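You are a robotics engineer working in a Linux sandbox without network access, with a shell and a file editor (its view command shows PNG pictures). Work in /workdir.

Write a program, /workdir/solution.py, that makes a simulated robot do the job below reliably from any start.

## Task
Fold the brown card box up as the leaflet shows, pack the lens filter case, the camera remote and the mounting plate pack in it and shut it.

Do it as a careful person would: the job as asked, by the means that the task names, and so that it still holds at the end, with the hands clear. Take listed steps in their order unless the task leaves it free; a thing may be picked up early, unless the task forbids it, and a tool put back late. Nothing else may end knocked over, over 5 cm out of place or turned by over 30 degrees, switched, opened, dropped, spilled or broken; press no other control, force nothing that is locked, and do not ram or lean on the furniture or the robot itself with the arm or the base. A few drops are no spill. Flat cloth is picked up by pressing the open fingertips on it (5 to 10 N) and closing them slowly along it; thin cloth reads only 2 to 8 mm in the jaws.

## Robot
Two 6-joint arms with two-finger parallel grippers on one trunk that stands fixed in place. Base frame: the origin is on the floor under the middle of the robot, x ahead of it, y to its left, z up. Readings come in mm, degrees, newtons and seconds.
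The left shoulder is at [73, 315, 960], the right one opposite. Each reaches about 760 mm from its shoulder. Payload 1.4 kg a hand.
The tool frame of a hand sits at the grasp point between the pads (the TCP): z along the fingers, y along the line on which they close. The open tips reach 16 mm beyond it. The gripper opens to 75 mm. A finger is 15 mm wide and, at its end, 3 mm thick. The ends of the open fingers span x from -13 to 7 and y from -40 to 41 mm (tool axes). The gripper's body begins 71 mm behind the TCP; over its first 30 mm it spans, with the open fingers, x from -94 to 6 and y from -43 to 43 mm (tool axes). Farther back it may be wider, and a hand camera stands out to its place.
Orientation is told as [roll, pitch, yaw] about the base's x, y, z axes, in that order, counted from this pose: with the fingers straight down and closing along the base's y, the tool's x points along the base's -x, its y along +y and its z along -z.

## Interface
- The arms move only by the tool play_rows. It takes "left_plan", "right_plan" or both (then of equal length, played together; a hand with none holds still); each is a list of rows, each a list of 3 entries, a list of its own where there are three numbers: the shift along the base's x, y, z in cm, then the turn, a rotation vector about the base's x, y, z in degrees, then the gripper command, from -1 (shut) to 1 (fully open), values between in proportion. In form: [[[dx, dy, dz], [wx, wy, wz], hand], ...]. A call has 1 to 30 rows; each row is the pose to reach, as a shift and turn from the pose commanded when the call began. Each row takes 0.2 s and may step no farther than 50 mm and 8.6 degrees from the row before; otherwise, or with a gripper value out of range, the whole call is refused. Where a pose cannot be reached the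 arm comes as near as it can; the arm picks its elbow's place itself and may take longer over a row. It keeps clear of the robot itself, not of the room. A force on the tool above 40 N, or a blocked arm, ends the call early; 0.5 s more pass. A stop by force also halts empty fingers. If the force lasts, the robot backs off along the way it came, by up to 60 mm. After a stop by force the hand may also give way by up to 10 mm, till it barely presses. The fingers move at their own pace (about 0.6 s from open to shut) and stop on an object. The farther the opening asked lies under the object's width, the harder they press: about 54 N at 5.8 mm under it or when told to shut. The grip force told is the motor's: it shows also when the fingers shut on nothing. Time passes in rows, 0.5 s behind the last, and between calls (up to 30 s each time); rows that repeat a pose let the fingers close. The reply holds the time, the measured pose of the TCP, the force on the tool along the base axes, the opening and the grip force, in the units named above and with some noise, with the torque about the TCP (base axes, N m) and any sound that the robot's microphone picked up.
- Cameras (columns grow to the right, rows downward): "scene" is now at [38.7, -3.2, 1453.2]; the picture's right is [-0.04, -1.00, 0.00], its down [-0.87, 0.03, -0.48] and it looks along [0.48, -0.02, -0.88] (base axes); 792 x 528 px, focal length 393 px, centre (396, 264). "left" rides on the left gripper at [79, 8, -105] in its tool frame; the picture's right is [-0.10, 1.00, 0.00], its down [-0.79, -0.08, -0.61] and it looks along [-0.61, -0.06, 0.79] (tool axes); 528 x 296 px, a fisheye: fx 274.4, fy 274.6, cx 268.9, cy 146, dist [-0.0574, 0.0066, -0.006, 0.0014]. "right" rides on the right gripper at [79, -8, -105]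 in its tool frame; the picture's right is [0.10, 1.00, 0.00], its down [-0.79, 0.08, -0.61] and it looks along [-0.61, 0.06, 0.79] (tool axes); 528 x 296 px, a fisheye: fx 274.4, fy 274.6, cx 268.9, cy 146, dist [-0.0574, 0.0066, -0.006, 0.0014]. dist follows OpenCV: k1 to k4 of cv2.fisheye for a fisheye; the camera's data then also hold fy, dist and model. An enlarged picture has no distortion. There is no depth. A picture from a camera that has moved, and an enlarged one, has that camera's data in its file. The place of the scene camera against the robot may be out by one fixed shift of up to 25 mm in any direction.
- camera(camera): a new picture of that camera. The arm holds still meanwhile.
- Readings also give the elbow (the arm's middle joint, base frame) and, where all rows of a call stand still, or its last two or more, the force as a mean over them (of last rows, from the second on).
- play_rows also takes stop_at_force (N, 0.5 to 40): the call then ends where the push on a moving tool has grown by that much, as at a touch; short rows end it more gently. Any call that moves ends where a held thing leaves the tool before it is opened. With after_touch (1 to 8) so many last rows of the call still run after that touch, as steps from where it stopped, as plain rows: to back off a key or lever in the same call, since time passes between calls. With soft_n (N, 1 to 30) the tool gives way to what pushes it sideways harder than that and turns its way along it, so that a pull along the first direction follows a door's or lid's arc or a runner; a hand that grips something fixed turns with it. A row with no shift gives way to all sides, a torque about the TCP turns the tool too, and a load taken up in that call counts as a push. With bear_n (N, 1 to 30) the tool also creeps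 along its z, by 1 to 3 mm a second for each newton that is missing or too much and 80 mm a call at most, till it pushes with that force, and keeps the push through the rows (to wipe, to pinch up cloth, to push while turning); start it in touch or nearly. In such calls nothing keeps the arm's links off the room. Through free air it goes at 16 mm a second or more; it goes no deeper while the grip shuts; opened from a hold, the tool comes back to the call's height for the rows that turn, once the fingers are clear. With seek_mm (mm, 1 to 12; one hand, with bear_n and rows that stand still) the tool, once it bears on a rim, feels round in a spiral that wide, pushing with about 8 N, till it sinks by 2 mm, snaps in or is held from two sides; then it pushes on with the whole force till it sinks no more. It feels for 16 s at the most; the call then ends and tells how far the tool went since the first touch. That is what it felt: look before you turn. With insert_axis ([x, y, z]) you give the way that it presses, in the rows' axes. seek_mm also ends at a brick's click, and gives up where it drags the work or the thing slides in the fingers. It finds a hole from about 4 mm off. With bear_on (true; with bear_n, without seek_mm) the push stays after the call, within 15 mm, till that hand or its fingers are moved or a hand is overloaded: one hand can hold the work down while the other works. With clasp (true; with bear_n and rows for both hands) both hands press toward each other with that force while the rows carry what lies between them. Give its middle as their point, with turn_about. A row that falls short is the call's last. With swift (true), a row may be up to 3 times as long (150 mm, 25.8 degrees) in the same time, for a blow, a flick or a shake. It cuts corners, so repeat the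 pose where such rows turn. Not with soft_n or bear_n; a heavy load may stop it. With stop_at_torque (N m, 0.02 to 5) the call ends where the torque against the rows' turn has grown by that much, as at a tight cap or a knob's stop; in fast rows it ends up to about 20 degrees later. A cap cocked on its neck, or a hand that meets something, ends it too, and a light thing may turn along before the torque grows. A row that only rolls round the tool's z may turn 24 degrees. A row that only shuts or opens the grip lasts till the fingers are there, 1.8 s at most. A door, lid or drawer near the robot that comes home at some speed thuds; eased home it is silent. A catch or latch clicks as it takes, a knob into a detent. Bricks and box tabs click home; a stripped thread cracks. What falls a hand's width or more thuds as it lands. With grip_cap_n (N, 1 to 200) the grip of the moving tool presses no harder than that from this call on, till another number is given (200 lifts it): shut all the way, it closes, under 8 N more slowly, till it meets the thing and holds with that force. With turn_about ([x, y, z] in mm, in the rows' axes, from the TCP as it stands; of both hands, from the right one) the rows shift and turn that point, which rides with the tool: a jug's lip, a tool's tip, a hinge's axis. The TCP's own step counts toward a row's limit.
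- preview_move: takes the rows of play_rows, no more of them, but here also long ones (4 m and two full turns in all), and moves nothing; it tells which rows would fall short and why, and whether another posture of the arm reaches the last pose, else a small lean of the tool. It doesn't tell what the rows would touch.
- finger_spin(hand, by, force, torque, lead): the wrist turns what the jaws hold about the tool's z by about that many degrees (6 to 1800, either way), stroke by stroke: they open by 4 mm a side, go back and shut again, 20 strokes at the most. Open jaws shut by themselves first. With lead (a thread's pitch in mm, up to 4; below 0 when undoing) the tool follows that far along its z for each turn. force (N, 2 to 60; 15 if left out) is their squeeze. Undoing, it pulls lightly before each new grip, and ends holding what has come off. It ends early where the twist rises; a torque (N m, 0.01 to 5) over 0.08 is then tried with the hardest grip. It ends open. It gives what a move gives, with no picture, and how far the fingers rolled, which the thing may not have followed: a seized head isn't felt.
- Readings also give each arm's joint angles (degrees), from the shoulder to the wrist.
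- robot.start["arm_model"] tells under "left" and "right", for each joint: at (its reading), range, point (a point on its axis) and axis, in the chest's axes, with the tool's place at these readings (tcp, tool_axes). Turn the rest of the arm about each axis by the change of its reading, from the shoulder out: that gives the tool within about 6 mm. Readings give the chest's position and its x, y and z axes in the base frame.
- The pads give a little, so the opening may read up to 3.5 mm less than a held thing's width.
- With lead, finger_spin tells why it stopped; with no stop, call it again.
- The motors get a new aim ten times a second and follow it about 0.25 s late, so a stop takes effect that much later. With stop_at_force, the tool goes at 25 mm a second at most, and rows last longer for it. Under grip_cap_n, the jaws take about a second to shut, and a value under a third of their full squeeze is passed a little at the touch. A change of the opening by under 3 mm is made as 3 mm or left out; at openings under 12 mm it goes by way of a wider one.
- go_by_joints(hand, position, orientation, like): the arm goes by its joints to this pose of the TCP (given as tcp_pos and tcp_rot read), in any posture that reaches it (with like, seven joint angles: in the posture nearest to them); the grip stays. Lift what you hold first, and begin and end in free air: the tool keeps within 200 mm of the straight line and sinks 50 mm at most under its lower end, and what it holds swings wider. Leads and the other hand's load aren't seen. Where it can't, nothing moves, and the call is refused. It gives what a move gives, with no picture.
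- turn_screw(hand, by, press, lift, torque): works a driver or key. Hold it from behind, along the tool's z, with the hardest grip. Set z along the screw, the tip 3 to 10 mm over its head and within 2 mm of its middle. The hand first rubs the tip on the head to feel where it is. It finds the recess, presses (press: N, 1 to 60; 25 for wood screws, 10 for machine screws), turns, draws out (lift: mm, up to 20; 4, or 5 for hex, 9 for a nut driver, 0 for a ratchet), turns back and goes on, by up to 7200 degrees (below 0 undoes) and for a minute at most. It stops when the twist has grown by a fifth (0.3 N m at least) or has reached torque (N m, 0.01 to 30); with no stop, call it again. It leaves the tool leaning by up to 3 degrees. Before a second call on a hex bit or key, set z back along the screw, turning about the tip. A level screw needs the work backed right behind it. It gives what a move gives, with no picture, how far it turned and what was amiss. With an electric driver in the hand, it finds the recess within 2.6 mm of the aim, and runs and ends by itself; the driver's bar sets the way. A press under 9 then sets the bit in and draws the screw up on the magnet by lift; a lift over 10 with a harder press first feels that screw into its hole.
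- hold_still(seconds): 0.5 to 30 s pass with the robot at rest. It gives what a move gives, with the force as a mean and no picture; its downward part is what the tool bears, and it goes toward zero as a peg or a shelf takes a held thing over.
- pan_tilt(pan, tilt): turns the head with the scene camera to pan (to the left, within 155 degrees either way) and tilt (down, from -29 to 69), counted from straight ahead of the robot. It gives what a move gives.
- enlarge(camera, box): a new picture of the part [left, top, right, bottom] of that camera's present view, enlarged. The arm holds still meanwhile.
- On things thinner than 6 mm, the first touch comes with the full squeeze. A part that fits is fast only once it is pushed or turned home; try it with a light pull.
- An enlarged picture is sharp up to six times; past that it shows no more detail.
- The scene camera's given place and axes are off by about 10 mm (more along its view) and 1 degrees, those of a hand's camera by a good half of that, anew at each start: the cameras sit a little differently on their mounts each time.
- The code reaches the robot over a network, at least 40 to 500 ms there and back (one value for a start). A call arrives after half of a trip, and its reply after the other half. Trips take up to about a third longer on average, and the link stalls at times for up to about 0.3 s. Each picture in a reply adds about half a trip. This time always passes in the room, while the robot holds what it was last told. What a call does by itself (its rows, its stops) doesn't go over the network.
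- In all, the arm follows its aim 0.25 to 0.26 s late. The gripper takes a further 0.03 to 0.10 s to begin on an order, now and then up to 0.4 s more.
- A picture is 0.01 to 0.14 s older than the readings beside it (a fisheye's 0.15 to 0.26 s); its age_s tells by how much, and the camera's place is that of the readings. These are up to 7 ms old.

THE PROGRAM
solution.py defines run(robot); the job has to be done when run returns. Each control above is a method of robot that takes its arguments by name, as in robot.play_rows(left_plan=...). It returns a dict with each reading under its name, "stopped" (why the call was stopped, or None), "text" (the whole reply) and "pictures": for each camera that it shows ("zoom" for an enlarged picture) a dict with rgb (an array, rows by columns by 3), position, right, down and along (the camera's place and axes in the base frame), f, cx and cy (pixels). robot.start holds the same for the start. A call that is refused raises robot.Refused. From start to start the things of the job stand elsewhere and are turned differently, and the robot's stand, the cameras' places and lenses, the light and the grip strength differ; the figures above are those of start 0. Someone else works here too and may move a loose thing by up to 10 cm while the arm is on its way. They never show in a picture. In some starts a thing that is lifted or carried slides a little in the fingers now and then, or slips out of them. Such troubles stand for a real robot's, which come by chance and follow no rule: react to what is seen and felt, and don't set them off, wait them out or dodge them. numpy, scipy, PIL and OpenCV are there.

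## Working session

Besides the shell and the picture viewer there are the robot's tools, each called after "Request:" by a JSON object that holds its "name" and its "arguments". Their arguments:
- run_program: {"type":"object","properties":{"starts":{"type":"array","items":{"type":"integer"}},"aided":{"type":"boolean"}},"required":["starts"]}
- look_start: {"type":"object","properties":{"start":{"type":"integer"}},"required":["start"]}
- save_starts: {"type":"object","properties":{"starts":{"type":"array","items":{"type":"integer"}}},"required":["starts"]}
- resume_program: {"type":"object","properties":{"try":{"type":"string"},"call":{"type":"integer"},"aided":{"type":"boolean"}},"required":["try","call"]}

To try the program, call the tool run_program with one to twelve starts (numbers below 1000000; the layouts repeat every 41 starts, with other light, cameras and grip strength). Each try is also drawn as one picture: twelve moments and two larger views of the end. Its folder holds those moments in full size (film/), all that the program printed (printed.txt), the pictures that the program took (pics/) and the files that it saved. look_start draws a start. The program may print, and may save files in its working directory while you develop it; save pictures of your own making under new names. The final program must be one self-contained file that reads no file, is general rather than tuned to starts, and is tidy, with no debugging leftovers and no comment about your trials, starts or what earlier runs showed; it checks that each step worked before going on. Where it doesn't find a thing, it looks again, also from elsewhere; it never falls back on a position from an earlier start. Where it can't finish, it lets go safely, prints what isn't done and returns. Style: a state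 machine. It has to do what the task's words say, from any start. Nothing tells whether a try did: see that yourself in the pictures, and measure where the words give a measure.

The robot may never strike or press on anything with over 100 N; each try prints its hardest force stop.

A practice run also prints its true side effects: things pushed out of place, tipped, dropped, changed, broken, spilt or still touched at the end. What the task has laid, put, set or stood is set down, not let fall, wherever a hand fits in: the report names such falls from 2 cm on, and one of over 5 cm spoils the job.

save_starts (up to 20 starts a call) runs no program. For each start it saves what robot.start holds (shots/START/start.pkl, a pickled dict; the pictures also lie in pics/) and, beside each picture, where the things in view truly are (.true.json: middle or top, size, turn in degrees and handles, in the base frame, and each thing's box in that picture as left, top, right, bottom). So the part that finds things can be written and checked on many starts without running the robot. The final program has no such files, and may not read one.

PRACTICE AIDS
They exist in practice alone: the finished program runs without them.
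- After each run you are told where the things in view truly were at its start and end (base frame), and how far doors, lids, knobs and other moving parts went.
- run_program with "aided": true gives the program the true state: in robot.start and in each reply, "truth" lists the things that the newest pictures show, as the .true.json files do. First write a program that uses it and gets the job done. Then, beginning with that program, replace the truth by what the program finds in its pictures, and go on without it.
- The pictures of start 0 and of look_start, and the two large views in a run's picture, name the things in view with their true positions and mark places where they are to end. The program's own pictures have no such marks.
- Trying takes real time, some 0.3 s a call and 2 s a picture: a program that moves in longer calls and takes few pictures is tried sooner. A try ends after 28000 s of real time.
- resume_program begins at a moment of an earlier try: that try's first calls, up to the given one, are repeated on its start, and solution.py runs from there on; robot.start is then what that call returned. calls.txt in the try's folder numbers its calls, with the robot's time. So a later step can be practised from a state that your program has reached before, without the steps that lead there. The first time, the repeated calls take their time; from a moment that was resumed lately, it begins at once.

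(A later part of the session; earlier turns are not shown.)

Request:
{"name": "run_program", "arguments": {"starts": [122,127,128,129,130,131,132,133,134,135,136,137]}}

```text
start 122: the program ran to its end; ended at 898 s after 675 calls; force stops 1, the hardest at 40 N; side effects: none; picture: runs/104_start122/film.png
truly, at the start (base frame, mm): brown card box middle [524.0, 48.0, 741.0], turned -166.0 degrees; lens filter case middle [399.0, 424.0, 748.0], turned -124.0 degrees; brown card box inside top [524.0, 47.0, 743.0], turned -166.0 degrees; camera remote middle [396.0, 323.0, 748.0], turned -130.0 degrees; mounting plate pack middle [559.0, -430.0, 748.0], turned -153.0 degrees; brown card box inner wall middle [479.0, 230.0, 741.0], turned to -0.0 degrees (shut 90.0, open 0.0); brown card box right front ear middle [378.0, 134.0, 741.0], turned to -0.0 degrees (shut 90.0, open 0.0); brown card box wall top middle [487.0, 198.0, 741.0], turned to -0.0 degrees (shut 90.0, open 0.0); brown card box front wall middle [495.0, 166.0, 741.0], turned to -0.0 degrees (shut 90.0, open 0.0); brown card box right side middle [406.0, 19.0, 741.0], turned to -0.0 degrees (shut 90.0, open 0.0); brown card box right back ear middle [434.0, -95.0, 741.0], turned to 0.0 degrees (shut 90.0, open 0.0); brown card box left front ear middle [613.0, 192.0, 741.0], turned to -0.0 degrees (shut 90.0, open 0.0); brown card box right lid wing middle [474.0, -212.0, 741.0], turned to 0.0 degrees (shut 90.0, open 0.0); brown card box left side middle [641.0, 77.0, 741.0], turned to 0.0 degrees (shut 90.0, open 0.0); brown card box back wall middle [553.0, -69.0, 741.0], turned to -0.0 degrees (shut 90.0, open 0.0); brown card box lid middle [580.0, -182.0, 741.0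], turned to 0.0 degrees (shut 90.0, open 0.0)
truly, at the end (base frame, mm): brown card box middle [428.0, 140.0, 741.0], turned 179.0 degrees; lens filter case middle [466.0, 118.0, 751.0], turned -93.0 degrees; brown card box wall top middle [429.0, 229.0, 801.0], turned to 85.0 degrees (shut 90.0, open 0.0); brown card box front wall middle [429.0, 232.0, 771.0], turned to 89.5 degrees (shut 90.0, open 0.0); brown card box inner wall middle [429.0, 225.0, 772.0], turned to 94.3 degrees (shut 90.0, open 0.0); brown card box lid flap middle [429.0, 220.0, 775.0], turned to 87.7 degrees (shut 90.0, open 0.0); brown card box right side middle [336.0, 141.0, 771.0], turned to 89.7 degrees (shut 90.0, open 0.0); brown card box right lid wing middle [342.0, 138.0, 777.0], turned to 91.7 degrees (shut 90.0, open 0.0); brown card box lid middle [428.0, 133.0, 800.0], turned to 92.2 degrees (shut 90.0, open 0.0)
truly, parts that move: brown card box inner wall turns from 90 (shut) to 0 (open) degrees: -0 at the start, -0.5 to 117.3 on the way, 94.3 at the end; brown card box right front ear turns from 90 (shut) to 0 (open) degrees: -0 at the start, -6.1 to 149.9 on the way, 89.6 at the end; brown card box wall top turns from 90 (shut) to 0 (open) degrees: -0 at the start, -0 to 87.1 on the way, 85 at the end; brown card box front wall turns from 90 (shut) to 0 (open) degrees: -0 at the start, -0.2 to 90.8 on the way, 89.5 at the end; brown card box right side turns from 90 (shut) to 0 (open) degrees: -0 at the start, -0 to 138.7 on the way, 89.7 at the end; brown card box right back ear turns from 90 (shut) to 0 (open) degrees: 0 at the start, -6.2 to 156.4 on the way, 90.1 at the end; brown card box left front ear turns from 90 (shut) to 0 (open) degrees: -0 at the start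, -22.2 to 151.1 on the way, 89.6 at the end; brown card box right lid wing turns from 90 (shut) to 0 (open) degrees: 0 at the start, 0 to 155.8 on the way, 91.7 at the end
The box is folded, packed and shut.

start 127: the program ran to its end; ended at 931 s after 668 calls; force stops 0; side effects: none; picture: runs/104_start127/film.png
truly, at the start (base frame, mm): brown card box middle [389.0, 118.0, 741.0], turned 175.0 degrees; lens filter case middle [432.0, 462.0, 748.0], turned -75.0 degrees; brown card box inside top [389.0, 116.0, 743.0], turned 175.0 degrees; camera remote middle [267.0, 435.0, 748.0], turned 30.0 degrees; mounting plate pack middle [581.0, -362.0, 748.0], turned -85.0 degrees; brown card box right back ear middle [259.0, 11.0, 741.0], turned to 0.0 degrees (shut 90.0, open 0.0); brown card box right lid wing middle [259.0, -113.0, 741.0], turned to 0.0 degrees (shut 90.0, open 0.0); brown card box back wall middle [379.0, -3.0, 741.0], turned to -0.0 degrees (shut 90.0, open 0.0); brown card box right front ear middle [279.0, 245.0, 741.0], turned to -0.0 degrees (shut 90.0, open 0.0); brown card box right side middle [269.0, 128.0, 741.0], turned to -0.0 degrees (shut 90.0, open 0.0); brown card box lid middle [369.0, -119.0, 741.0], turned to 0.0 degrees (shut 90.0, open 0.0); brown card box wall top middle [403.0, 271.0, 741.0], turned to -0.0 degrees (shut 90.0, open 0.0); brown card box inner wall middle [406.0, 303.0, 741.0], turned to -0.0 degrees (shut 90.0, open 0.0); brown card box front wall middle [400.0, 238.0, 741.0], turned to -0.0 degrees (shut 90.0, open 0.0); brown card box left back ear middle [500.0, -10.0, 741.0], turned to 0.0 degrees (shut 90.0, open 0.0); brown card box lid flap middle [359.0, -230.0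, 741.0], turned to 0.0 degrees (shut 90.0, open 0.0)
truly, at the end (base frame, mm): brown card box middle [427.0, 127.0, 741.0], turned 178.0 degrees; camera remote middle [403.0, 160.0, 751.0], turned 89.0 degrees; brown card box wall top middle [429.0, 215.0, 801.0], turned to 83.8 degrees (shut 90.0, open 0.0); brown card box front wall middle [430.0, 218.0, 771.0], turned to 89.6 degrees (shut 90.0, open 0.0); brown card box inner wall middle [429.0, 211.0, 772.0], turned to 95.5 degrees (shut 90.0, open 0.0); brown card box lid flap middle [429.0, 207.0, 777.0], turned to 88.1 degrees (shut 90.0, open 0.0); brown card box right side middle [335.0, 129.0, 771.0], turned to 89.5 degrees (shut 90.0, open 0.0); brown card box right lid wing middle [341.0, 126.0, 778.0], turned to 92.9 degrees (shut 90.0, open 0.0); brown card box lid middle [426.0, 119.0, 801.0], turned to 91.7 degrees (shut 90.0, open 0.0)
truly, parts that move: brown card box right back ear turns from 90 (shut) to 0 (open) degrees: 0 at the start, -9.7 to 157.5 on the way, 89.9 at the end; brown card box right lid wing turns from 90 (shut) to 0 (open) degrees: 0 at the start, 0 to 157.6 on the way, 92.9 at the end; brown card box back wall turns from 90 (shut) to 0 (open) degrees: -0 at the start, -0.9 to 90.4 on the way, 87.9 at the end; brown card box right front ear turns from 90 (shut) to 0 (open) degrees: -0 at the start, -7.3 to 149.8 on the way, 89.6 at the end; brown card box right side turns from 90 (shut) to 0 (open) degrees: -0 at the start, -0 to 140.7 on the way, 89.5 at the end; brown card box lid turns from 90 (shut) to 0 (open) degrees: 0 at the start, -1.2 to 92.1 on the way, 91.7 at the end; brown card box wall top turns from 90 (shut) to 0 (open) degrees: -0 at the start, -0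 to 88.1 on the way, 83.8 at the end; brown card box inner wall turns from 90 (shut) to 0 (open) degrees: -0 at the start, -0.4 to 121 on the way, 95.5 at the end
The box is folded, packed and shut.

start 128: the program ran to its end; ended at 1037 s after 645 calls; force stops 0; side effects: none; picture: runs/104_start128/film.png
truly, at the start (base frame, mm): brown card box middle [410.0, 126.0, 741.0], turned 149.0 degrees; lens filter case middle [436.0, 457.0, 748.0], turned -75.0 degrees; brown card box inside top [409.0, 124.0, 743.0], turned 149.0 degrees; camera remote middle [343.0, 431.0, 748.0], turned -5.0 degrees; mounting plate pack middle [397.0, -493.0, 748.0], turned 132.0 degrees; brown card box lid middle [289.0, -78.0, 741.0], turned to 0.0 degrees (shut 90.0, open 0.0); brown card box right lid wing middle [193.0, -26.0, 741.0], turned to 0.0 degrees (shut 90.0, open 0.0); brown card box back wall middle [348.0, 21.0, 741.0], turned to -0.0 degrees (shut 90.0, open 0.0); brown card box right back ear middle [246.0, 86.0, 741.0], turned to 0.0 degrees (shut 90.0, open 0.0); brown card box lid flap middle [233.0, -174.0, 741.0], turned to 0.0 degrees (shut 90.0, open 0.0); brown card box left lid wing middle [382.0, -138.0, 741.0], turned to 0.0 degrees (shut 90.0, open 0.0); brown card box right side middle [306.0, 188.0, 741.0], turned to 0.0 degrees (shut 90.0, open 0.0); brown card box left back ear middle [454.0, -37.0, 741.0], turned to 0.0 degrees (shut 90.0, open 0.0); brown card box right front ear middle [366.0, 289.0, 741.0], turned to -0.0 degrees (shut 90.0, open 0.0); brown card box front wall middle [472.0, 230.0, 741.0], turned to -0.0 degrees (shut 90.0, open 0.0); brown card box wall top middle [488.0, 259.0, 741.0],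 turned to -0.0 degrees (shut 90.0, open 0.0)
truly, at the end (base frame, mm): brown card box middle [431.0, 127.0, 741.0], turned 178.0 degrees; camera remote middle [406.0, 162.0, 751.0], turned -91.0 degrees; brown card box wall top middle [435.0, 215.0, 801.0], turned to 84.9 degrees (shut 90.0, open 0.0); brown card box front wall middle [435.0, 219.0, 771.0], turned to 89.5 degrees (shut 90.0, open 0.0); brown card box inner wall middle [434.0, 212.0, 772.0], turned to 94.4 degrees (shut 90.0, open 0.0); brown card box lid flap middle [434.0, 207.0, 777.0], turned to 88.1 degrees (shut 90.0, open 0.0); brown card box right side middle [340.0, 130.0, 771.0], turned to 89.5 degrees (shut 90.0, open 0.0); brown card box right lid wing middle [345.0, 127.0, 778.0], turned to 92.9 degrees (shut 90.0, open 0.0); brown card box lid middle [431.0, 120.0, 801.0], turned to 91.7 degrees (shut 90.0, open 0.0)
truly, parts that move: brown card box lid turns from 90 (shut) to 0 (open) degrees: 0 at the start, -1.2 to 92 on the way, 91.7 at the end; brown card box right lid wing turns from 90 (shut) to 0 (open) degrees: 0 at the start, 0 to 157.2 on the way, 92.9 at the end; brown card box back wall turns from 90 (shut) to 0 (open) degrees: -0 at the start, -0.9 to 90.4 on the way, 87.9 at the end; brown card box right back ear turns from 90 (shut) to 0 (open) degrees: 0 at the start, -12.2 to 158 on the way, 90.6 at the end; brown card box lid flap turns from 90 (shut) to 0 (open) degrees: 0 at the start, 0 to 136.9 on the way, 88.1 at the end; brown card box left lid wing turns from 90 (shut) to 0 (open) degrees: 0 at the start, 0 to 154.2 on the way, 91.3 at the end; brown card box right side turns from 90 (shut) to 0 (open) degrees: 0 at the start, 0 to 141.9 on the way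, 89.5 at the end; brown card box left back ear turns from 90 (shut) to 0 (open) degrees: 0 at the start, -22 to 150.6 on the way, 89.5 at the end
The box is folded, packed and shut.

start 129: the program ran to its end; ended at 1248 s after 820 calls; force stops 1, the hardest at 40 N; side effects: none; picture: runs/104_start129/film.png
truly, at the start (base frame, mm): brown card box middle [336.0, 125.0, 741.0], turned 177.0 degrees; lens filter case middle [558.0, 462.0, 748.0], turned -160.0 degrees; brown card box inside top [336.0, 124.0, 743.0], turned 177.0 degrees; camera remote middle [575.0, 281.0, 748.0], turned -9.0 degrees; mounting plate pack middle [239.0, -440.0, 748.0], turned 27.0 degrees; brown card box wall top middle [344.0, 279.0, 741.0], turned to -0.0 degrees (shut 90.0, open 0.0); brown card box front wall middle [342.0, 246.0, 741.0], turned to -0.0 degrees (shut 90.0, open 0.0); brown card box inner wall middle [345.0, 312.0, 741.0], turned to -0.0 degrees (shut 90.0, open 0.0); brown card box right lid wing middle [213.0, -110.0, 741.0], turned to 0.0 degrees (shut 90.0, open 0.0); brown card box lid middle [324.0, -112.0, 741.0], turned to 0.0 degrees (shut 90.0, open 0.0); brown card box back wall middle [330.0, 4.0, 741.0], turned to -0.0 degrees (shut 90.0, open 0.0); brown card box right back ear middle [209.0, 14.0, 741.0], turned to 0.0 degrees (shut 90.0, open 0.0); brown card box left front ear middle [463.0, 236.0, 741.0], turned to -0.0 degrees (shut 90.0, open 0.0); brown card box right front ear middle [221.0, 249.0, 741.0], turned to -0.0 degrees (shut 90.0, open 0.0); brown card box lid flap middle [318.0, -223.0, 741.0], turned to 0.0 degrees (shut 90.0, open 0.0); brown card box left lid wing middle [433.0, -121.0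, 741.0], turned to 0.0 degrees (shut 90.0, open 0.0)
truly, at the end (base frame, mm): brown card box middle [426.0, 135.0, 741.0], turned 180.0 degrees; lens filter case middle [468.0, 113.0, 751.0], turned 178.0 degrees; brown card box inside top [426.0, 133.0, 743.0], turned 180.0 degrees; camera remote middle [404.0, 167.0, 751.0], turned -90.0 degrees; mounting plate pack middle [209.0, -359.0, 748.0], turned 27.0 degrees; brown card box wall top middle [426.0, 223.0, 801.0], turned to 86.8 degrees (shut 90.0, open 0.0); brown card box front wall middle [426.0, 227.0, 771.0], turned to 89.5 degrees (shut 90.0, open 0.0); brown card box inner wall middle [426.0, 220.0, 772.0], turned to 92.4 degrees (shut 90.0, open 0.0); brown card box lid flap middle [425.0, -115.0, 917.0], turned to 79.3 degrees (shut 90.0, open 0.0); brown card box right side middle [334.0, 135.0, 771.0], turned to 89.4 degrees (shut 90.0, open 0.0)
truly, parts that move: brown card box wall top turns from 90 (shut) to 0 (open) degrees: -0 at the start, -0.4 to 88.8 on the way, 86.8 at the end; brown card box front wall turns from 90 (shut) to 0 (open) degrees: -0 at the start, -0.2 to 90.5 on the way, 89.5 at the end; brown card box inner wall turns from 90 (shut) to 0 (open) degrees: -0 at the start, -0.3 to 121.6 on the way, 92.4 at the end; brown card box right lid wing turns from 90 (shut) to 0 (open) degrees: 0 at the start, 0 to 157.3 on the way, 92.8 at the end; brown card box lid turns from 90 (shut) to 0 (open) degrees: 0 at the start, -1.2 to 28.6 on the way, 10.1 at the end; brown card box back wall turns from 90 (shut) to 0 (open) degrees: -0 at the start, -0.7 to 34.3 on the way, 34.3 at the end; brown card box right back ear turns from 90 (shut) to 0 (open) degrees: 0 at the start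, -13.3 to 156.8 on the way, 90.6 at the end; brown card box left front ear turns from 90 (shut) to 0 (open) degrees: -0 at the start, -21.4 to 151.2 on the way, 89.6 at the end
Stopped: a thing does not get into the box. Not done: pack the things; shut the box.

start 130: the program ran to its end; ended at 956 s after 699 calls; force stops 0; side effects: none; picture: runs/104_start130/film.png
truly, at the start (base frame, mm): brown card box middle [405.0, 128.0, 741.0], turned 156.0 degrees; lens filter case middle [425.0, 418.0, 748.0], turned -16.0 degrees; brown card box inside top [405.0, 126.0, 743.0], turned 156.0 degrees; camera remote middle [299.0, 397.0, 748.0], turned -170.0 degrees; mounting plate pack middle [583.0, -344.0, 748.0], turned -149.0 degrees; brown card box right front ear middle [344.0, 285.0, 741.0], turned to -0.0 degrees (shut 90.0, open 0.0); brown card box right lid wing middle [205.0, -46.0, 741.0], turned to 0.0 degrees (shut 90.0, open 0.0); brown card box lid middle [307.0, -88.0, 741.0], turned to 0.0 degrees (shut 90.0, open 0.0); brown card box back wall middle [355.0, 17.0, 741.0], turned to -0.0 degrees (shut 90.0, open 0.0); brown card box inner wall middle [483.0, 297.0, 741.0], turned to -0.0 degrees (shut 90.0, open 0.0); brown card box right back ear middle [247.0, 71.0, 741.0], turned to 0.0 degrees (shut 90.0, open 0.0); brown card box wall top middle [469.0, 268.0, 741.0], turned to -0.0 degrees (shut 90.0, open 0.0); brown card box front wall middle [456.0, 238.0, 741.0], turned to -0.0 degrees (shut 90.0, open 0.0); brown card box right side middle [295.0, 178.0, 741.0], turned to 0.0 degrees (shut 90.0, open 0.0); brown card box lid flap middle [261.0, -190.0, 741.0], turned to 0.0 degrees (shut 90.0, open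 0.0); brown card box left lid wing middle [406.0, -137.0, 741.0], turned to 0.0 degrees (shut 90.0, open 0.0)
truly, at the end (base frame, mm): brown card box middle [435.0, 117.0, 741.0], turned 176.0 degrees; camera remote middle [414.0, 151.0, 751.0], turned 87.0 degrees; brown card box wall top middle [441.0, 205.0, 801.0], turned to 83.2 degrees (shut 90.0, open 0.0); brown card box front wall middle [441.0, 209.0, 771.0], turned to 89.6 degrees (shut 90.0, open 0.0); brown card box inner wall middle [440.0, 202.0, 772.0], turned to 96.0 degrees (shut 90.0, open 0.0); brown card box lid flap middle [440.0, 197.0, 776.0], turned to 87.9 degrees (shut 90.0, open 0.0); brown card box right side middle [343.0, 123.0, 771.0], turned to 89.6 degrees (shut 90.0, open 0.0); brown card box right lid wing middle [349.0, 119.0, 778.0], turned to 92.0 degrees (shut 90.0, open 0.0); brown card box lid middle [434.0, 110.0, 801.0], turned to 91.9 degrees (shut 90.0, open 0.0)
truly, parts that move: brown card box right front ear turns from 90 (shut) to 0 (open) degrees: -0 at the start, -12.3 to 150.2 on the way, 89.6 at the end; brown card box right lid wing turns from 90 (shut) to 0 (open) degrees: 0 at the start, 0 to 156 on the way, 92 at the end; brown card box lid turns from 90 (shut) to 0 (open) degrees: 0 at the start, -1.1 to 92.2 on the way, 91.9 at the end; brown card box back wall turns from 90 (shut) to 0 (open) degrees: -0 at the start, -1.5 to 90.4 on the way, 87.9 at the end; brown card box inner wall turns from 90 (shut) to 0 (open) degrees: -0 at the start, -0.2 to 120.2 on the way, 96 at the end; brown card box right back ear turns from 90 (shut) to 0 (open) degrees: 0 at the start, -12.5 to 157.8 on the way, 90.3 at the end; brown card box wall top turns from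 90 (shut) to 0 (open) degrees: -0 at the start, -0.4 to 86.8 on the way, 83.2 at the end; brown card box front wall turns from 90 (shut) to 0 (open) degrees: -0 at the start, -0.2 to 90.5 on the way, 89.6 at the end
The box is folded, packed and shut.

start 131: the program ran to its end; ended at 935 s after 680 calls; force stops 0; side effects: none; picture: runs/104_start131/film.png
truly, at the start (base frame, mm): brown card box middle [361.0, -64.0, 741.0], turned 15.0 degrees; lens filter case middle [334.0, 415.0, 748.0], turned -42.0 degrees; brown card box inside top [361.0, -63.0, 743.0], turned 15.0 degrees; camera remote middle [454.0, 312.0, 748.0], turned 98.0 degrees; mounting plate pack middle [373.0, -547.0, 748.0], turned -151.0 degrees; brown card box front wall middle [392.0, -182.0, 741.0], turned to -0.0 degrees (shut 90.0, open 0.0); brown card box wall top middle [401.0, -213.0, 741.0], turned to -0.0 degrees (shut 90.0, open 0.0); brown card box inner wall middle [409.0, -245.0, 741.0], turned to -0.0 degrees (shut 90.0, open 0.0); brown card box left front ear middle [274.0, -209.0, 741.0], turned to -0.0 degrees (shut 90.0, open 0.0); brown card box lid middle [301.0, 165.0, 741.0], turned to 0.0 degrees (shut 90.0, open 0.0); brown card box left side middle [244.0, -95.0, 741.0], turned to 0.0 degrees (shut 90.0, open 0.0); brown card box back wall middle [330.0, 53.0, 741.0], turned to -0.0 degrees (shut 90.0, open 0.0); brown card box right front ear middle [508.0, -147.0, 741.0], turned to -0.0 degrees (shut 90.0, open 0.0); brown card box right lid wing middle [406.0, 197.0, 741.0], turned to 0.0 degrees (shut 90.0, open 0.0); brown card box left lid wing middle [193.0, 141.0, 741.0], turned to 0.0 degrees (shut 90.0, open 0.0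); brown card box right side middle [478.0, -33.0, 741.0], turned to -0.0 degrees (shut 90.0, open 0.0)
truly, at the end (base frame, mm): brown card box middle [424.0, -145.0, 741.0], turned -1.0 degrees; lens filter case middle [467.0, -123.0, 751.0], turned -92.0 degrees; brown card box wall top middle [423.0, -234.0, 801.0], turned to 83.2 degrees (shut 90.0, open 0.0); brown card box front wall middle [423.0, -237.0, 771.0], turned to 89.6 degrees (shut 90.0, open 0.0); brown card box inner wall middle [423.0, -230.0, 772.0], turned to 96.1 degrees (shut 90.0, open 0.0); brown card box lid flap middle [423.0, -225.0, 776.0], turned to 87.8 degrees (shut 90.0, open 0.0); brown card box left side middle [332.0, -144.0, 771.0], turned to 89.5 degrees (shut 90.0, open 0.0); brown card box left lid wing middle [338.0, -140.0, 777.0], turned to 93.1 degrees (shut 90.0, open 0.0); brown card box lid middle [424.0, -138.0, 801.0], turned to 92.0 degrees (shut 90.0, open 0.0)
truly, parts that move: brown card box front wall turns from 90 (shut) to 0 (open) degrees: -0 at the start, -0.2 to 91.2 on the way, 89.6 at the end; brown card box wall top turns from 90 (shut) to 0 (open) degrees: -0 at the start, -0.3 to 87.6 on the way, 83.2 at the end; brown card box inner wall turns from 90 (shut) to 0 (open) degrees: -0 at the start, -0.2 to 120.9 on the way, 96.1 at the end; brown card box left front ear turns from 90 (shut) to 0 (open) degrees: -0 at the start, -6.6 to 150.1 on the way, 89.6 at the end; brown card box lid turns from 90 (shut) to 0 (open) degrees: 0 at the start, -1.2 to 92.2 on the way, 92 at the end; brown card box left side turns from 90 (shut) to 0 (open) degrees: 0 at the start, 0 to 139 on the way, 89.5 at the end; brown card box back wall turns from 90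 (shut) to 0 (open) degrees: -0 at the start, -1.3 to 90.4 on the way, 87.9 at the end; brown card box right front ear turns from 90 (shut) to 0 (open) degrees: -0 at the start, -20.2 to 151.5 on the way, 89.6 at the end
The box is folded, packed and shut.

start 132: the program ran to its end; ended at 1265 s after 725 calls; force stops 0; side effects: none; picture: runs/104_start132/film.png
truly, at the start (base frame, mm): brown card box middle [420.0, 140.0, 741.0], turned 172.0 degrees; lens filter case middle [357.0, 429.0, 748.0], turned 1.0 degrees; brown card box inside top [420.0, 139.0, 743.0], turned 172.0 degrees; camera remote middle [556.0, 402.0, 748.0], turned 23.0 degrees; mounting plate pack middle [458.0, -294.0, 748.0], turned 159.0 degrees; brown card box right front ear middle [317.0, 274.0, 741.0], turned to -0.0 degrees (shut 90.0, open 0.0); brown card box right lid wing middle [277.0, -83.0, 741.0], turned to 0.0 degrees (shut 90.0, open 0.0); brown card box right back ear middle [284.0, 41.0, 741.0], turned to 0.0 degrees (shut 90.0, open 0.0); brown card box lid middle [387.0, -95.0, 741.0], turned to 0.0 degrees (shut 90.0, open 0.0); brown card box back wall middle [403.0, 20.0, 741.0], turned to -0.0 degrees (shut 90.0, open 0.0); brown card box front wall middle [437.0, 260.0, 741.0], turned to -0.0 degrees (shut 90.0, open 0.0); brown card box wall top middle [442.0, 293.0, 741.0], turned to -0.0 degrees (shut 90.0, open 0.0); brown card box inner wall middle [447.0, 325.0, 741.0], turned to -0.0 degrees (shut 90.0, open 0.0); brown card box right side middle [300.0, 157.0, 741.0], turned to -0.0 degrees (shut 90.0, open 0.0); brown card box lid flap middle [371.0, -205.0, 741.0], turned to 0.0 degrees (shut 90.0, open 0.0); brown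 card box left lid wing middle [495.0, -114.0, 741.0], turned to 0.0 degrees (shut 90.0, open 0.0)
truly, at the end (base frame, mm): brown card box middle [420.0, 153.0, 741.0], turned -177.0 degrees; camera remote middle [395.0, 187.0, 751.0], turned 93.0 degrees; brown card box wall top middle [415.0, 242.0, 801.0], turned to 85.4 degrees (shut 90.0, open 0.0); brown card box front wall middle [415.0, 245.0, 771.0], turned to 89.5 degrees (shut 90.0, open 0.0); brown card box lid flap middle [416.0, 233.0, 777.0], turned to 88.2 degrees (shut 90.0, open 0.0); brown card box inner wall middle [416.0, 238.0, 772.0], turned to 93.9 degrees (shut 90.0, open 0.0); brown card box right lid wing middle [334.0, 146.0, 778.0], turned to 92.2 degrees (shut 90.0, open 0.0); brown card box right side middle [329.0, 148.0, 771.0], turned to 90.3 degrees (shut 90.0, open 0.0); brown card box lid middle [421.0, 146.0, 801.0], turned to 91.6 degrees (shut 90.0, open 0.0)
truly, parts that move: brown card box right front ear turns from 90 (shut) to 0 (open) degrees: -0 at the start, -5.9 to 149.9 on the way, 89.6 at the end; brown card box right lid wing turns from 90 (shut) to 0 (open) degrees: 0 at the start, 0 to 156.3 on the way, 92.2 at the end; brown card box right back ear turns from 90 (shut) to 0 (open) degrees: 0 at the start, -6 to 159.4 on the way, 90.7 at the end; brown card box lid turns from 90 (shut) to 0 (open) degrees: 0 at the start, -1.1 to 92.2 on the way, 91.6 at the end; brown card box back wall turns from 90 (shut) to 0 (open) degrees: -0 at the start, -1.6 to 90.4 on the way, 87.9 at the end; brown card box front wall turns from 90 (shut) to 0 (open) degrees: -0 at the start, -0.2 to 90.7 on the way, 89.5 at the end; brown card box wall top turns from 90 (shut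) to 0 (open) degrees: -0 at the start, -0.5 to 88.6 on the way, 85.4 at the end; brown card box inner wall turns from 90 (shut) to 0 (open) degrees: -0 at the start, -0.5 to 122 on the way, 93.9 at the end
The box is folded, packed and shut.

start 133: the program ran to its end; ended at 947 s after 711 calls; force stops 0; side effects: none; picture: runs/104_start133/film.png
truly, at the start (base frame, mm): brown card box middle [500.0, 165.0, 741.0], turned 149.0 degrees; lens filter case middle [383.0, 430.0, 748.0], turned 66.0 degrees; brown card box inside top [499.0, 163.0, 743.0], turned 149.0 degrees; camera remote middle [727.0, 372.0, 748.0], turned -159.0 degrees; mounting plate pack middle [471.0, -377.0, 748.0], turned -74.0 degrees; brown card box right lid wing middle [283.0, 14.0, 741.0], turned to 0.0 degrees (shut 90.0, open 0.0); brown card box lid flap middle [323.0, -135.0, 741.0], turned to 0.0 degrees (shut 90.0, open 0.0); brown card box lid middle [379.0, -39.0, 741.0], turned to 0.0 degrees (shut 90.0, open 0.0); brown card box right back ear middle [336.0, 125.0, 741.0], turned to 0.0 degrees (shut 90.0, open 0.0); brown card box right side middle [396.0, 227.0, 741.0], turned to 0.0 degrees (shut 90.0, open 0.0); brown card box back wall middle [439.0, 60.0, 741.0], turned to -0.0 degrees (shut 90.0, open 0.0); brown card box left lid wing middle [472.0, -99.0, 741.0], turned to 0.0 degrees (shut 90.0, open 0.0); brown card box right front ear middle [456.0, 328.0, 741.0], turned to -0.0 degrees (shut 90.0, open 0.0); brown card box left back ear middle [544.0, 2.0, 741.0], turned to 0.0 degrees (shut 90.0, open 0.0); brown card box front wall middle [562.0, 269.0, 741.0], turned to -0.0 degrees (shut 90.0, open 0.0); brown card box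 wall top middle [579.0, 297.0, 741.0], turned to -0.0 degrees (shut 90.0, open 0.0)
truly, at the end (base frame, mm): brown card box middle [442.0, 133.0, 741.0], turned 178.0 degrees; camera remote middle [421.0, 165.0, 751.0], turned -92.0 degrees; brown card box wall top middle [445.0, 221.0, 801.0], turned to 82.8 degrees (shut 90.0, open 0.0); brown card box front wall middle [445.0, 224.0, 771.0], turned to 89.6 degrees (shut 90.0, open 0.0); brown card box inner wall middle [445.0, 217.0, 772.0], turned to 96.5 degrees (shut 90.0, open 0.0); brown card box lid flap middle [445.0, 213.0, 777.0], turned to 88.0 degrees (shut 90.0, open 0.0); brown card box right side middle [350.0, 135.0, 771.0], turned to 89.5 degrees (shut 90.0, open 0.0); brown card box right lid wing middle [356.0, 132.0, 778.0], turned to 93.1 degrees (shut 90.0, open 0.0); brown card box lid middle [442.0, 125.0, 801.0], turned to 91.8 degrees (shut 90.0, open 0.0)
truly, parts that move: brown card box right lid wing turns from 90 (shut) to 0 (open) degrees: 0 at the start, 0 to 158 on the way, 93.1 at the end; brown card box lid flap turns from 90 (shut) to 0 (open) degrees: 0 at the start, 0 to 137.1 on the way, 88 at the end; brown card box lid turns from 90 (shut) to 0 (open) degrees: 0 at the start, -1.2 to 92.2 on the way, 91.8 at the end; brown card box right back ear turns from 90 (shut) to 0 (open) degrees: 0 at the start, -4.7 to 154.7 on the way, 89.5 at the end; brown card box right side turns from 90 (shut) to 0 (open) degrees: 0 at the start, 0 to 137.8 on the way, 89.5 at the end; brown card box back wall turns from 90 (shut) to 0 (open) degrees: -0 at the start, -1 to 90.4 on the way, 87.8 at the end; brown card box left lid wing turns from 90 (shut) to 0 (open) degrees: 0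 at the start, 0 to 154.7 on the way, 91.5 at the end; brown card box right front ear turns from 90 (shut) to 0 (open) degrees: -0 at the start, -4.5 to 150.7 on the way, 89.6 at the end
The box is folded, packed and shut.

start 134: the program ran to its end; ended at 921 s after 687 calls; force stops 0; side effects: none; picture: runs/104_start134/film.png
truly, at the start (base frame, mm): brown card box middle [480.0, 114.0, 741.0], turned -179.0 degrees; lens filter case middle [456.0, 398.0, 748.0], turned 48.0 degrees; brown card box inside top [480.0, 112.0, 743.0], turned -179.0 degrees; camera remote middle [704.0, 283.0, 748.0], turned 36.0 degrees; mounting plate pack middle [435.0, -397.0, 748.0], turned -1.0 degrees; brown card box right back ear middle [360.0, -5.0, 741.0], turned to 0.0 degrees (shut 90.0, open 0.0); brown card box right lid wing middle [373.0, -129.0, 741.0], turned to 0.0 degrees (shut 90.0, open 0.0); brown card box right front ear middle [357.0, 230.0, 741.0], turned to -0.0 degrees (shut 90.0, open 0.0); brown card box right side middle [359.0, 112.0, 741.0], turned to -0.0 degrees (shut 90.0, open 0.0); brown card box back wall middle [481.0, -7.0, 741.0], turned to -0.0 degrees (shut 90.0, open 0.0); brown card box lid middle [483.0, -123.0, 741.0], turned to 0.0 degrees (shut 90.0, open 0.0); brown card box front wall middle [478.0, 235.0, 741.0], turned to -0.0 degrees (shut 90.0, open 0.0); brown card box wall top middle [478.0, 268.0, 741.0], turned to -0.0 degrees (shut 90.0, open 0.0); brown card box inner wall middle [477.0, 300.0, 741.0], turned to -0.0 degrees (shut 90.0, open 0.0); brown card box lid flap middle [485.0, -235.0, 741.0], turned to 0.0 degrees (shut 90.0, open 0.0); brown card box left lid wing middle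 [593.0, -126.0, 741.0], turned to 0.0 degrees (shut 90.0, open 0.0)
truly, at the end (base frame, mm): brown card box middle [430.0, 129.0, 741.0], turned 177.0 degrees; lens filter case middle [468.0, 108.0, 751.0], turned 86.0 degrees; brown card box inside top [430.0, 128.0, 743.0], turned 177.0 degrees; camera remote middle [406.0, 164.0, 751.0], turned 87.0 degrees; brown card box wall top middle [435.0, 218.0, 801.0], turned to 84.9 degrees (shut 90.0, open 0.0); brown card box front wall middle [435.0, 221.0, 771.0], turned to 89.5 degrees (shut 90.0, open 0.0); brown card box lid flap middle [434.0, 209.0, 777.0], turned to 88.2 degrees (shut 90.0, open 0.0); brown card box inner wall middle [434.0, 214.0, 772.0], turned to 94.4 degrees (shut 90.0, open 0.0); brown card box right side middle [339.0, 134.0, 771.0], turned to 89.5 degrees (shut 90.0, open 0.0); brown card box right lid wing middle [344.0, 130.0, 778.0], turned to 91.5 degrees (shut 90.0, open 0.0); brown card box lid middle [430.0, 122.0, 801.0], turned to 91.6 degrees (shut 90.0, open 0.0)
truly, parts that move: brown card box right back ear turns from 90 (shut) to 0 (open) degrees: 0 at the start, -5.5 to 155.7 on the way, 89.5 at the end; brown card box right lid wing turns from 90 (shut) to 0 (open) degrees: 0 at the start, 0 to 155.2 on the way, 91.5 at the end; brown card box right front ear turns from 90 (shut) to 0 (open) degrees: -0 at the start, -5.4 to 150.8 on the way, 89.6 at the end; brown card box right side turns from 90 (shut) to 0 (open) degrees: -0 at the start, -0 to 138.3 on the way, 89.5 at the end; brown card box back wall turns from 90 (shut) to 0 (open) degrees: -0 at the start, -0.8 to 90.4 on the way, 87.8 at the end; brown card box lid turns from 90 (shut) to 0 (open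) degrees: 0 at the start, -1.3 to 92 on the way, 91.6 at the end; brown card box front wall turns from 90 (shut) to 0 (open) degrees: -0 at the start, -0.2 to 90.6 on the way, 89.5 at the end; brown card box wall top turns from 90 (shut) to 0 (open) degrees: -0 at the start, -0.5 to 88.5 on the way, 84.9 at the end
The box is folded, packed and shut.

start 135: the program ran to its end; ended at 896 s after 645 calls; force stops 0; side effects: none; picture: runs/104_start135/film.png
truly, at the start (base frame, mm): brown card box middle [434.0, 69.0, 741.0], turned -168.0 degrees; lens filter case middle [501.0, 413.0, 748.0], turned -25.0 degrees; brown card box inside top [434.0, 67.0, 743.0], turned -168.0 degrees; camera remote middle [324.0, 364.0, 748.0], turned -174.0 degrees; mounting plate pack middle [344.0, -522.0, 748.0], turned 126.0 degrees; brown card box right front ear middle [291.0, 158.0, 741.0], turned to -0.0 degrees (shut 90.0, open 0.0); brown card box wall top middle [401.0, 219.0, 741.0], turned to -0.0 degrees (shut 90.0, open 0.0); brown card box inner wall middle [394.0, 251.0, 741.0], turned to -0.0 degrees (shut 90.0, open 0.0); brown card box front wall middle [408.0, 187.0, 741.0], turned to -0.0 degrees (shut 90.0, open 0.0); brown card box right back ear middle [341.0, -72.0, 741.0], turned to 0.0 degrees (shut 90.0, open 0.0); brown card box right lid wing middle [378.0, -190.0, 741.0], turned to 0.0 degrees (shut 90.0, open 0.0); brown card box right side middle [316.0, 43.0, 741.0], turned to -0.0 degrees (shut 90.0, open 0.0); brown card box back wall middle [460.0, -50.0, 741.0], turned to -0.0 degrees (shut 90.0, open 0.0); brown card box left front ear middle [527.0, 209.0, 741.0], turned to -0.0 degrees (shut 90.0,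 open 0.0); brown card box lid middle [485.0, -163.0, 741.0], turned to 0.0 degrees (shut 90.0, open 0.0); brown card box left side middle [552.0, 94.0, 741.0], turned to 0.0 degrees (shut 90.0, open 0.0)
truly, at the end (base frame, mm): brown card box middle [413.0, 142.0, 741.0], turned -180.0 degrees; lens filter case middle [460.0, 120.0, 751.0], turned 1.0 degrees; brown card box wall top middle [413.0, 230.0, 801.0], turned to 85.3 degrees (shut 90.0, open 0.0); brown card box front wall middle [413.0, 234.0, 771.0], turned to 89.5 degrees (shut 90.0, open 0.0); brown card box inner wall middle [413.0, 226.0, 772.0], turned to 94.0 degrees (shut 90.0, open 0.0); brown card box lid flap middle [413.0, 222.0, 777.0], turned to 88.1 degrees (shut 90.0, open 0.0); brown card box right side middle [321.0, 142.0, 771.0], turned to 89.5 degrees (shut 90.0, open 0.0); brown card box right lid wing middle [327.0, 138.0, 778.0], turned to 91.9 degrees (shut 90.0, open 0.0); brown card box lid middle [413.0, 135.0, 801.0], turned to 91.7 degrees (shut 90.0, open 0.0)
truly, parts that move: brown card box right front ear turns from 90 (shut) to 0 (open) degrees: -0 at the start, -5.4 to 150.7 on the way, 89.6 at the end; brown card box wall top turns from 90 (shut) to 0 (open) degrees: -0 at the start, -0.4 to 88.8 on the way, 85.3 at the end; brown card box inner wall turns from 90 (shut) to 0 (open) degrees: -0 at the start, -0.4 to 119.2 on the way, 94 at the end; brown card box front wall turns from 90 (shut) to 0 (open) degrees: -0 at the start, -0.2 to 90.5 on the way, 89.5 at the end; brown card box right back ear turns from 90 (shut) to 0 (open) degrees: 0 at the start, -6.3 to 156.5 on the way, 90 at the end; brown card box right lid wing turns from 90 (shut) to 0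 (open) degrees: 0 at the start, 0 to 156 on the way, 91.9 at the end; brown card box right side turns from 90 (shut) to 0 (open) degrees: -0 at the start, -0 to 138.8 on the way, 89.5 at the end; brown card box back wall turns from 90 (shut) to 0 (open) degrees: -0 at the start, -0.9 to 90.4 on the way, 87.9 at the end
The box is folded, packed and shut.

start 136: the program ran to its end; ended at 929 s after 702 calls; force stops 0; side effects: none; picture: runs/104_start136/film.png
truly, at the start (base frame, mm): brown card box middle [382.0, 173.0, 741.0], turned 178.0 degrees; lens filter case middle [218.0, 406.0, 748.0], turned -92.0 degrees; brown card box inside top [381.0, 171.0, 743.0], turned 178.0 degrees; camera remote middle [297.0, 495.0, 748.0], turned -2.0 degrees; mounting plate pack middle [384.0, -406.0, 748.0], turned 107.0 degrees; brown card box right front ear middle [265.0, 294.0, 741.0], turned to -0.0 degrees (shut 90.0, open 0.0); brown card box right back ear middle [257.0, 59.0, 741.0], turned to 0.0 degrees (shut 90.0, open 0.0); brown card box right lid wing middle [263.0, -64.0, 741.0], turned to 0.0 degrees (shut 90.0, open 0.0); brown card box back wall middle [377.0, 51.0, 741.0], turned to -0.0 degrees (shut 90.0, open 0.0); brown card box right side middle [260.0, 177.0, 741.0], turned to -0.0 degrees (shut 90.0, open 0.0); brown card box front wall middle [386.0, 294.0, 741.0], turned to -0.0 degrees (shut 90.0, open 0.0); brown card box wall top middle [387.0, 327.0, 741.0], turned to -0.0 degrees (shut 90.0, open 0.0); brown card box lid middle [373.0, -64.0, 741.0], turned to 0.0 degrees (shut 90.0, open 0.0); brown card box inner wall middle [388.0, 359.0, 741.0], turned to -0.0 degrees (shut 90.0, open 0.0); brown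 card box lid flap middle [369.0, -176.0, 741.0], turned to 0.0 degrees (shut 90.0, open 0.0); brown card box left back ear middle [498.0, 51.0, 741.0], turned to 0.0 degrees (shut 90.0, open 0.0)
truly, at the end (base frame, mm): brown card box middle [419.0, 127.0, 741.0], turned 179.0 degrees; lens filter case middle [462.0, 107.0, 751.0], turned 178.0 degrees; brown card box wall top middle [421.0, 216.0, 801.0], turned to 84.7 degrees (shut 90.0, open 0.0); brown card box front wall middle [421.0, 219.0, 771.0], turned to 89.5 degrees (shut 90.0, open 0.0); brown card box inner wall middle [421.0, 212.0, 772.0], turned to 94.6 degrees (shut 90.0, open 0.0); brown card box lid flap middle [421.0, 207.0, 777.0], turned to 88.1 degrees (shut 90.0, open 0.0); brown card box right side middle [327.0, 129.0, 771.0], turned to 89.5 degrees (shut 90.0, open 0.0); brown card box right lid wing middle [333.0, 126.0, 778.0], turned to 91.2 degrees (shut 90.0, open 0.0); brown card box lid middle [419.0, 120.0, 801.0], turned to 91.7 degrees (shut 90.0, open 0.0)
truly, parts that move: brown card box right front ear turns from 90 (shut) to 0 (open) degrees: -0 at the start, -8 to 150.3 on the way, 89.6 at the end; brown card box right back ear turns from 90 (shut) to 0 (open) degrees: 0 at the start, -10.5 to 156.9 on the way, 89.6 at the end; brown card box right lid wing turns from 90 (shut) to 0 (open) degrees: 0 at the start, 0 to 154.8 on the way, 91.2 at the end; brown card box back wall turns from 90 (shut) to 0 (open) degrees: -0 at the start, -1.2 to 90.4 on the way, 87.8 at the end; brown card box right side turns from 90 (shut) to 0 (open) degrees: -0 at the start, -0 to 141.1 on the way, 89.5 at the end; brown card box front wall turns from 90 (shut) to 0 (open)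 degrees: -0 at the start, -0.2 to 90.5 on the way, 89.5 at the end; brown card box wall top turns from 90 (shut) to 0 (open) degrees: -0 at the start, -0.3 to 88.3 on the way, 84.7 at the end; brown card box lid turns from 90 (shut) to 0 (open) degrees: 0 at the start, -1.1 to 91.8 on the way, 91.7 at the end
The box is folded, packed and shut.

start 137: the program ran to its end; ended at 1033 s after 684 calls; force stops 0; side effects: none; picture: runs/104_start137/film.png
truly, at the start (base frame, mm): brown card box middle [355.0, 134.0, 741.0], turned -170.0 degrees; lens filter case middle [676.0, 186.0, 748.0], turned 150.0 degrees; brown card box inside top [355.0, 132.0, 743.0], turned -170.0 degrees; camera remote middle [377.0, 469.0, 748.0], turned -31.0 degrees; mounting plate pack middle [622.0, -454.0, 748.0], turned -9.0 degrees; brown card box front wall middle [334.0, 253.0, 741.0], turned to -0.0 degrees (shut 90.0, open 0.0); brown card box right back ear middle [257.0, -4.0, 741.0], turned to 0.0 degrees (shut 90.0, open 0.0); brown card box right lid wing middle [290.0, -123.0, 741.0], turned to 0.0 degrees (shut 90.0, open 0.0); brown card box wall top middle [328.0, 285.0, 741.0], turned to -0.0 degrees (shut 90.0, open 0.0); brown card box inner wall middle [322.0, 317.0, 741.0], turned to -0.0 degrees (shut 90.0, open 0.0); brown card box right front ear middle [215.0, 228.0, 741.0], turned to -0.0 degrees (shut 90.0, open 0.0); brown card box back wall middle [377.0, 14.0, 741.0], turned to -0.0 degrees (shut 90.0, open 0.0); brown card box lid middle [397.0, -100.0, 741.0], turned to 0.0 degrees (shut 90.0, open 0.0); brown card box left front ear middle [453.0, 271.0, 741.0], turned to -0.0 degrees (shut 90.0, open 0.0); brown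 card box right side middle [236.0, 112.0, 741.0], turned to 0.0 degrees (shut 90.0, open 0.0); brown card box left side middle [474.0, 155.0, 741.0], turned to 0.0 degrees (shut 90.0, open 0.0)
truly, at the end (base frame, mm): brown card box middle [437.0, 131.0, 741.0], turned 179.0 degrees; lens filter case middle [479.0, 108.0, 751.0], turned 178.0 degrees; brown card box wall top middle [439.0, 220.0, 801.0], turned to 85.2 degrees (shut 90.0, open 0.0); brown card box front wall middle [439.0, 223.0, 771.0], turned to 89.5 degrees (shut 90.0, open 0.0); brown card box inner wall middle [439.0, 216.0, 772.0], turned to 94.0 degrees (shut 90.0, open 0.0); brown card box lid flap middle [439.0, 211.0, 774.0], turned to 87.3 degrees (shut 90.0, open 0.0); brown card box right side middle [345.0, 133.0, 771.0], turned to 89.8 degrees (shut 90.0, open 0.0); brown card box right lid wing middle [351.0, 130.0, 777.0], turned to 92.6 degrees (shut 90.0, open 0.0); brown card box lid middle [437.0, 124.0, 800.0], turned to 92.5 degrees (shut 90.0, open 0.0)
truly, parts that move: brown card box front wall turns from 90 (shut) to 0 (open) degrees: -0 at the start, -0.2 to 90.7 on the way, 89.5 at the end; brown card box right back ear turns from 90 (shut) to 0 (open) degrees: 0 at the start, -7.4 to 158.1 on the way, 90.5 at the end; brown card box right lid wing turns from 90 (shut) to 0 (open) degrees: 0 at the start, 0 to 156.9 on the way, 92.6 at the end; brown card box wall top turns from 90 (shut) to 0 (open) degrees: -0 at the start, -0.2 to 87.8 on the way, 85.2 at the end; brown card box inner wall turns from 90 (shut) to 0 (open) degrees: -0 at the start, -0.4 to 119.5 on the way, 94 at the end; brown card box right front ear turns from 90 (shut) to 0 (open) degrees: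 -0 at the start, -6.4 to 150.3 on the way, 89.6 at the end; brown card box back wall turns from 90 (shut) to 0 (open) degrees: -0 at the start, -0.9 to 90.4 on the way, 88 at the end; brown card box lid turns from 90 (shut) to 0 (open) degrees: 0 at the start, -1.3 to 92.8 on the way, 92.5 at the end
The box is folded, packed and shut.
```

```bash
cd /workdir && cp solution.py /tmp/final_v2.py; cp -r src /tmp/src_v2; ls runs/104_start129/pics/*.png | sed 's/.*\///' | awk -F_ '$1>140' | grep -v zoom | tr '\n' ' '; echo; tail -190 runs/104_start129/calls.txt | awk '{printf "%s:%s ", $1, substr($4,1,1)}'; grep -n "PLATFORM\b\|HAND_BALLS =" -A1 src/a_geometry.py | head; sed -n '/    def travel/,/^    def [a-z]*(self, hand, pose, times/p' src/b_rig.py | head -70
```

```text
141_scene.png 143_scene.png 146_scene.png 647_left.png 667_left.png 688_right.png 695_scene.png 700_left.png 714_left.png 728_left.png 743_left.png 757_left.png 772_left.png 786_left.png 800_left.png 815_left.png 829_left.png 843_left.png 858_left.png 872_left.png 
618:p 619:p 620:p 621:p 622:p 623:p 624:p 625:p 626:g 627:e 628:e 629:e 630:e 631:g 632:p 633:c 634:p 635:g 636:e 637:e 638:e 639:e 640:c 641:e 642:p 643:p 644:c 645:p 646:p 647:p 648:p 649:p 650:g 651:e 652:e 653:e 654:e 655:p 656:p 657:c 658:p 659:p 660:p 661:p 662:p 663:g 664:e 665:e 666:e 667:e 668:p 669:p 670:c 671:p 672:p 673:p 674:p 675:p 676:g 677:e 678:e 679:e 680:e 681:p 682:p 683:c 684:p 685:p 686:p 687:p 688:p 689:g 690:e 691:e 692:e 693:e 694:p 695:p 696:c 697:p 698:p 699:p 700:p 701:p 702:g 703:e 704:e 705:e 706:e 707:p 708:p 709:c 710:p 711:p 712:p 713:p 714:p 715:g 716:e 717:e 718:e 719:e 720:p 721:p 722:c 723:p 724:p 725:p 726:p 727:p 728:g 729:e 730:e 731:e 732:e 733:p 734:p 735:c 736:p 737:p 738:p 739:p 740:p 741:g 742:e 743:e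 744:e 745:e 746:p 747:p 748:c 749:p 750:p 751:p 752:p 753:p 754:g 755:e 756:e 757:e 758:e 759:p 760:p 761:c 762:p 763:p 764:p 765:p 766:p 767:g 768:e 769:e 770:e 771:e 772:p 773:p 774:c 775:p 776:p 777:p 778:p 779:p 780:g 781:e 782:e 783:e 784:e 785:p 786:p 787:c 788:p 789:p 790:p 791:p 792:p 793:g 794:e 795:e 796:e 797:e 798:p 799:p 800:c 801:p 802:p 803:p 804:p 805:p 806:g 807:e 132:HAND_BALLS = np.array([(78, 0, -147), (-33, 0, -77)]), vec(36, 84)
133:PLATFORM = vec(-300, -425, 822), vec(150, 425, 853)
134-WRIST_LIMITS = vec(88, 88, 118)
--
219:    return (length(centres - np.clip(centres, *PLATFORM)) - HAND_BALLS[1]).min(-1)
220-
    def travel(self, hand, pose):
        """Go through free air by the joints, or along a straight line if the robot finds no way."""
        self.get_clear(hand)
        goal = self.arms[hand].told(Pose(pose.position, pose.axes, self.sent[hand].width))
        angles = Rotation.from_matrix(goal.axes @ FINGERS_DOWN).as_euler("xyz", degrees=True)
        try:
            self.call("go_by_joints", hand=self.real(hand), position=self.polar(goal.position).tolist(),
                      orientation=self.axial(angles).tolist())
            self.sent[hand] = goal
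        except self.robot.Refused:
            self.move(**{hand: [Pose(pose.position, pose.axes)]})

    def park(self, *hands):
        for hand in hands or HANDS:
            if length(self.position(hand) - PARKED[hand].position) > 30:
                self.travel(hand, PARKED[hand])

    def rows(self, paths, step, swing):
        """Cut the hands' paths into rows that the robot accepts."""
        rows = [{hand: self.sent[hand] for hand in paths}]
        for index in range(max(map(len, paths.values()))):
            start, goal = rows[-1], {hand: path[min(index, len(path) - 1)] for hand, path in paths.items()}
            shifts = {hand: goal[hand].position - start[hand].position for hand in paths}
            turns = {hand: Rotation.from_matrix(goal[hand].axes @ start[hand].axes.T).as_rotvec()
                     for hand in paths}
            need = max(max(length(shifts[hand]) / step, np.degrees(length(turns[hand])) / swing)
                       for hand in paths)
            count = max(1, int(np.ceil(need - 1e-6)))
            for share in np.arange(1, count + 1) / count:
                rows.append({hand: Pose(start[hand].position + share * shifts[hand],
                                        Rotation.from_rotvec(share * turns[hand]).as_matrix() @ start[hand].axes,
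                                        goal[hand].width) for hand in paths})
        return rows[1:]

    def encode(self, hand, pose):
        start = self.sent[hand]
        twist = Rotation.from_matrix(pose.axes @ start.axes.T).as_rotvec(degrees=True)
        return [self.polar((pose.position - start.position) / 10).tolist(), self.axial(twist).tolist(),
                float(np.clip(pose.width / 37.5 - 1, -1, 1))]

    def feasible(self, rows):
        """The same rows without what the wrists cannot do."""
        paths = {hand: [Pose(*within_limits(hand, row[hand].position, row[hand].axes), row[hand].width) for row in rows]
                 for hand in rows[0]}
        return self.rows(paths, 49, 8.5)

    def move(self, step=30, swing=7, rest=0, **options):
        """Play paths (left=[...], right=[...]) and rest for some rows. False if an arm was stopped."""
        paths = {hand: [] for hand in HANDS if hand in options}
        for hand, path in paths.items():
            former = self.command(hand)
            for pose in options.pop(hand):
                former = pose.after(former)
                path.append(self.arms[hand].told(former))
        rows = self.feasible(self.rows(paths, step, swing))
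        rows += rows[-1:] * rest
        while rows:
            batch, rows = rows[:30], rows[30:]
            plans = {f"{self.real(hand)}_plan": [self.encode(hand, row[hand]) for row in batch] for hand in paths}
            text = self.call("play_rows", **plans, **options)["text"]
            stop = re.search(r"(stopped in|as far as the arm can:) row (\d+)", text)
            done = min(int(stop.group(2)), len(batch)) if stop else len(batch)
            if not stop:
                self.sent.update(batch[-1])
            elif stop.group(1) == "stopped in":
                self.sent.update({hand: self.told(hand, batch[done - 1][hand].width) for hand in paths})
            else:
                reached = ([self.sent] + batch)[done - 1]
                self.sent.update({hand: jaws(batch[done - 1][hand].width).after(reached[hand]) for hand in paths})
            if "left the tool" in text:
```

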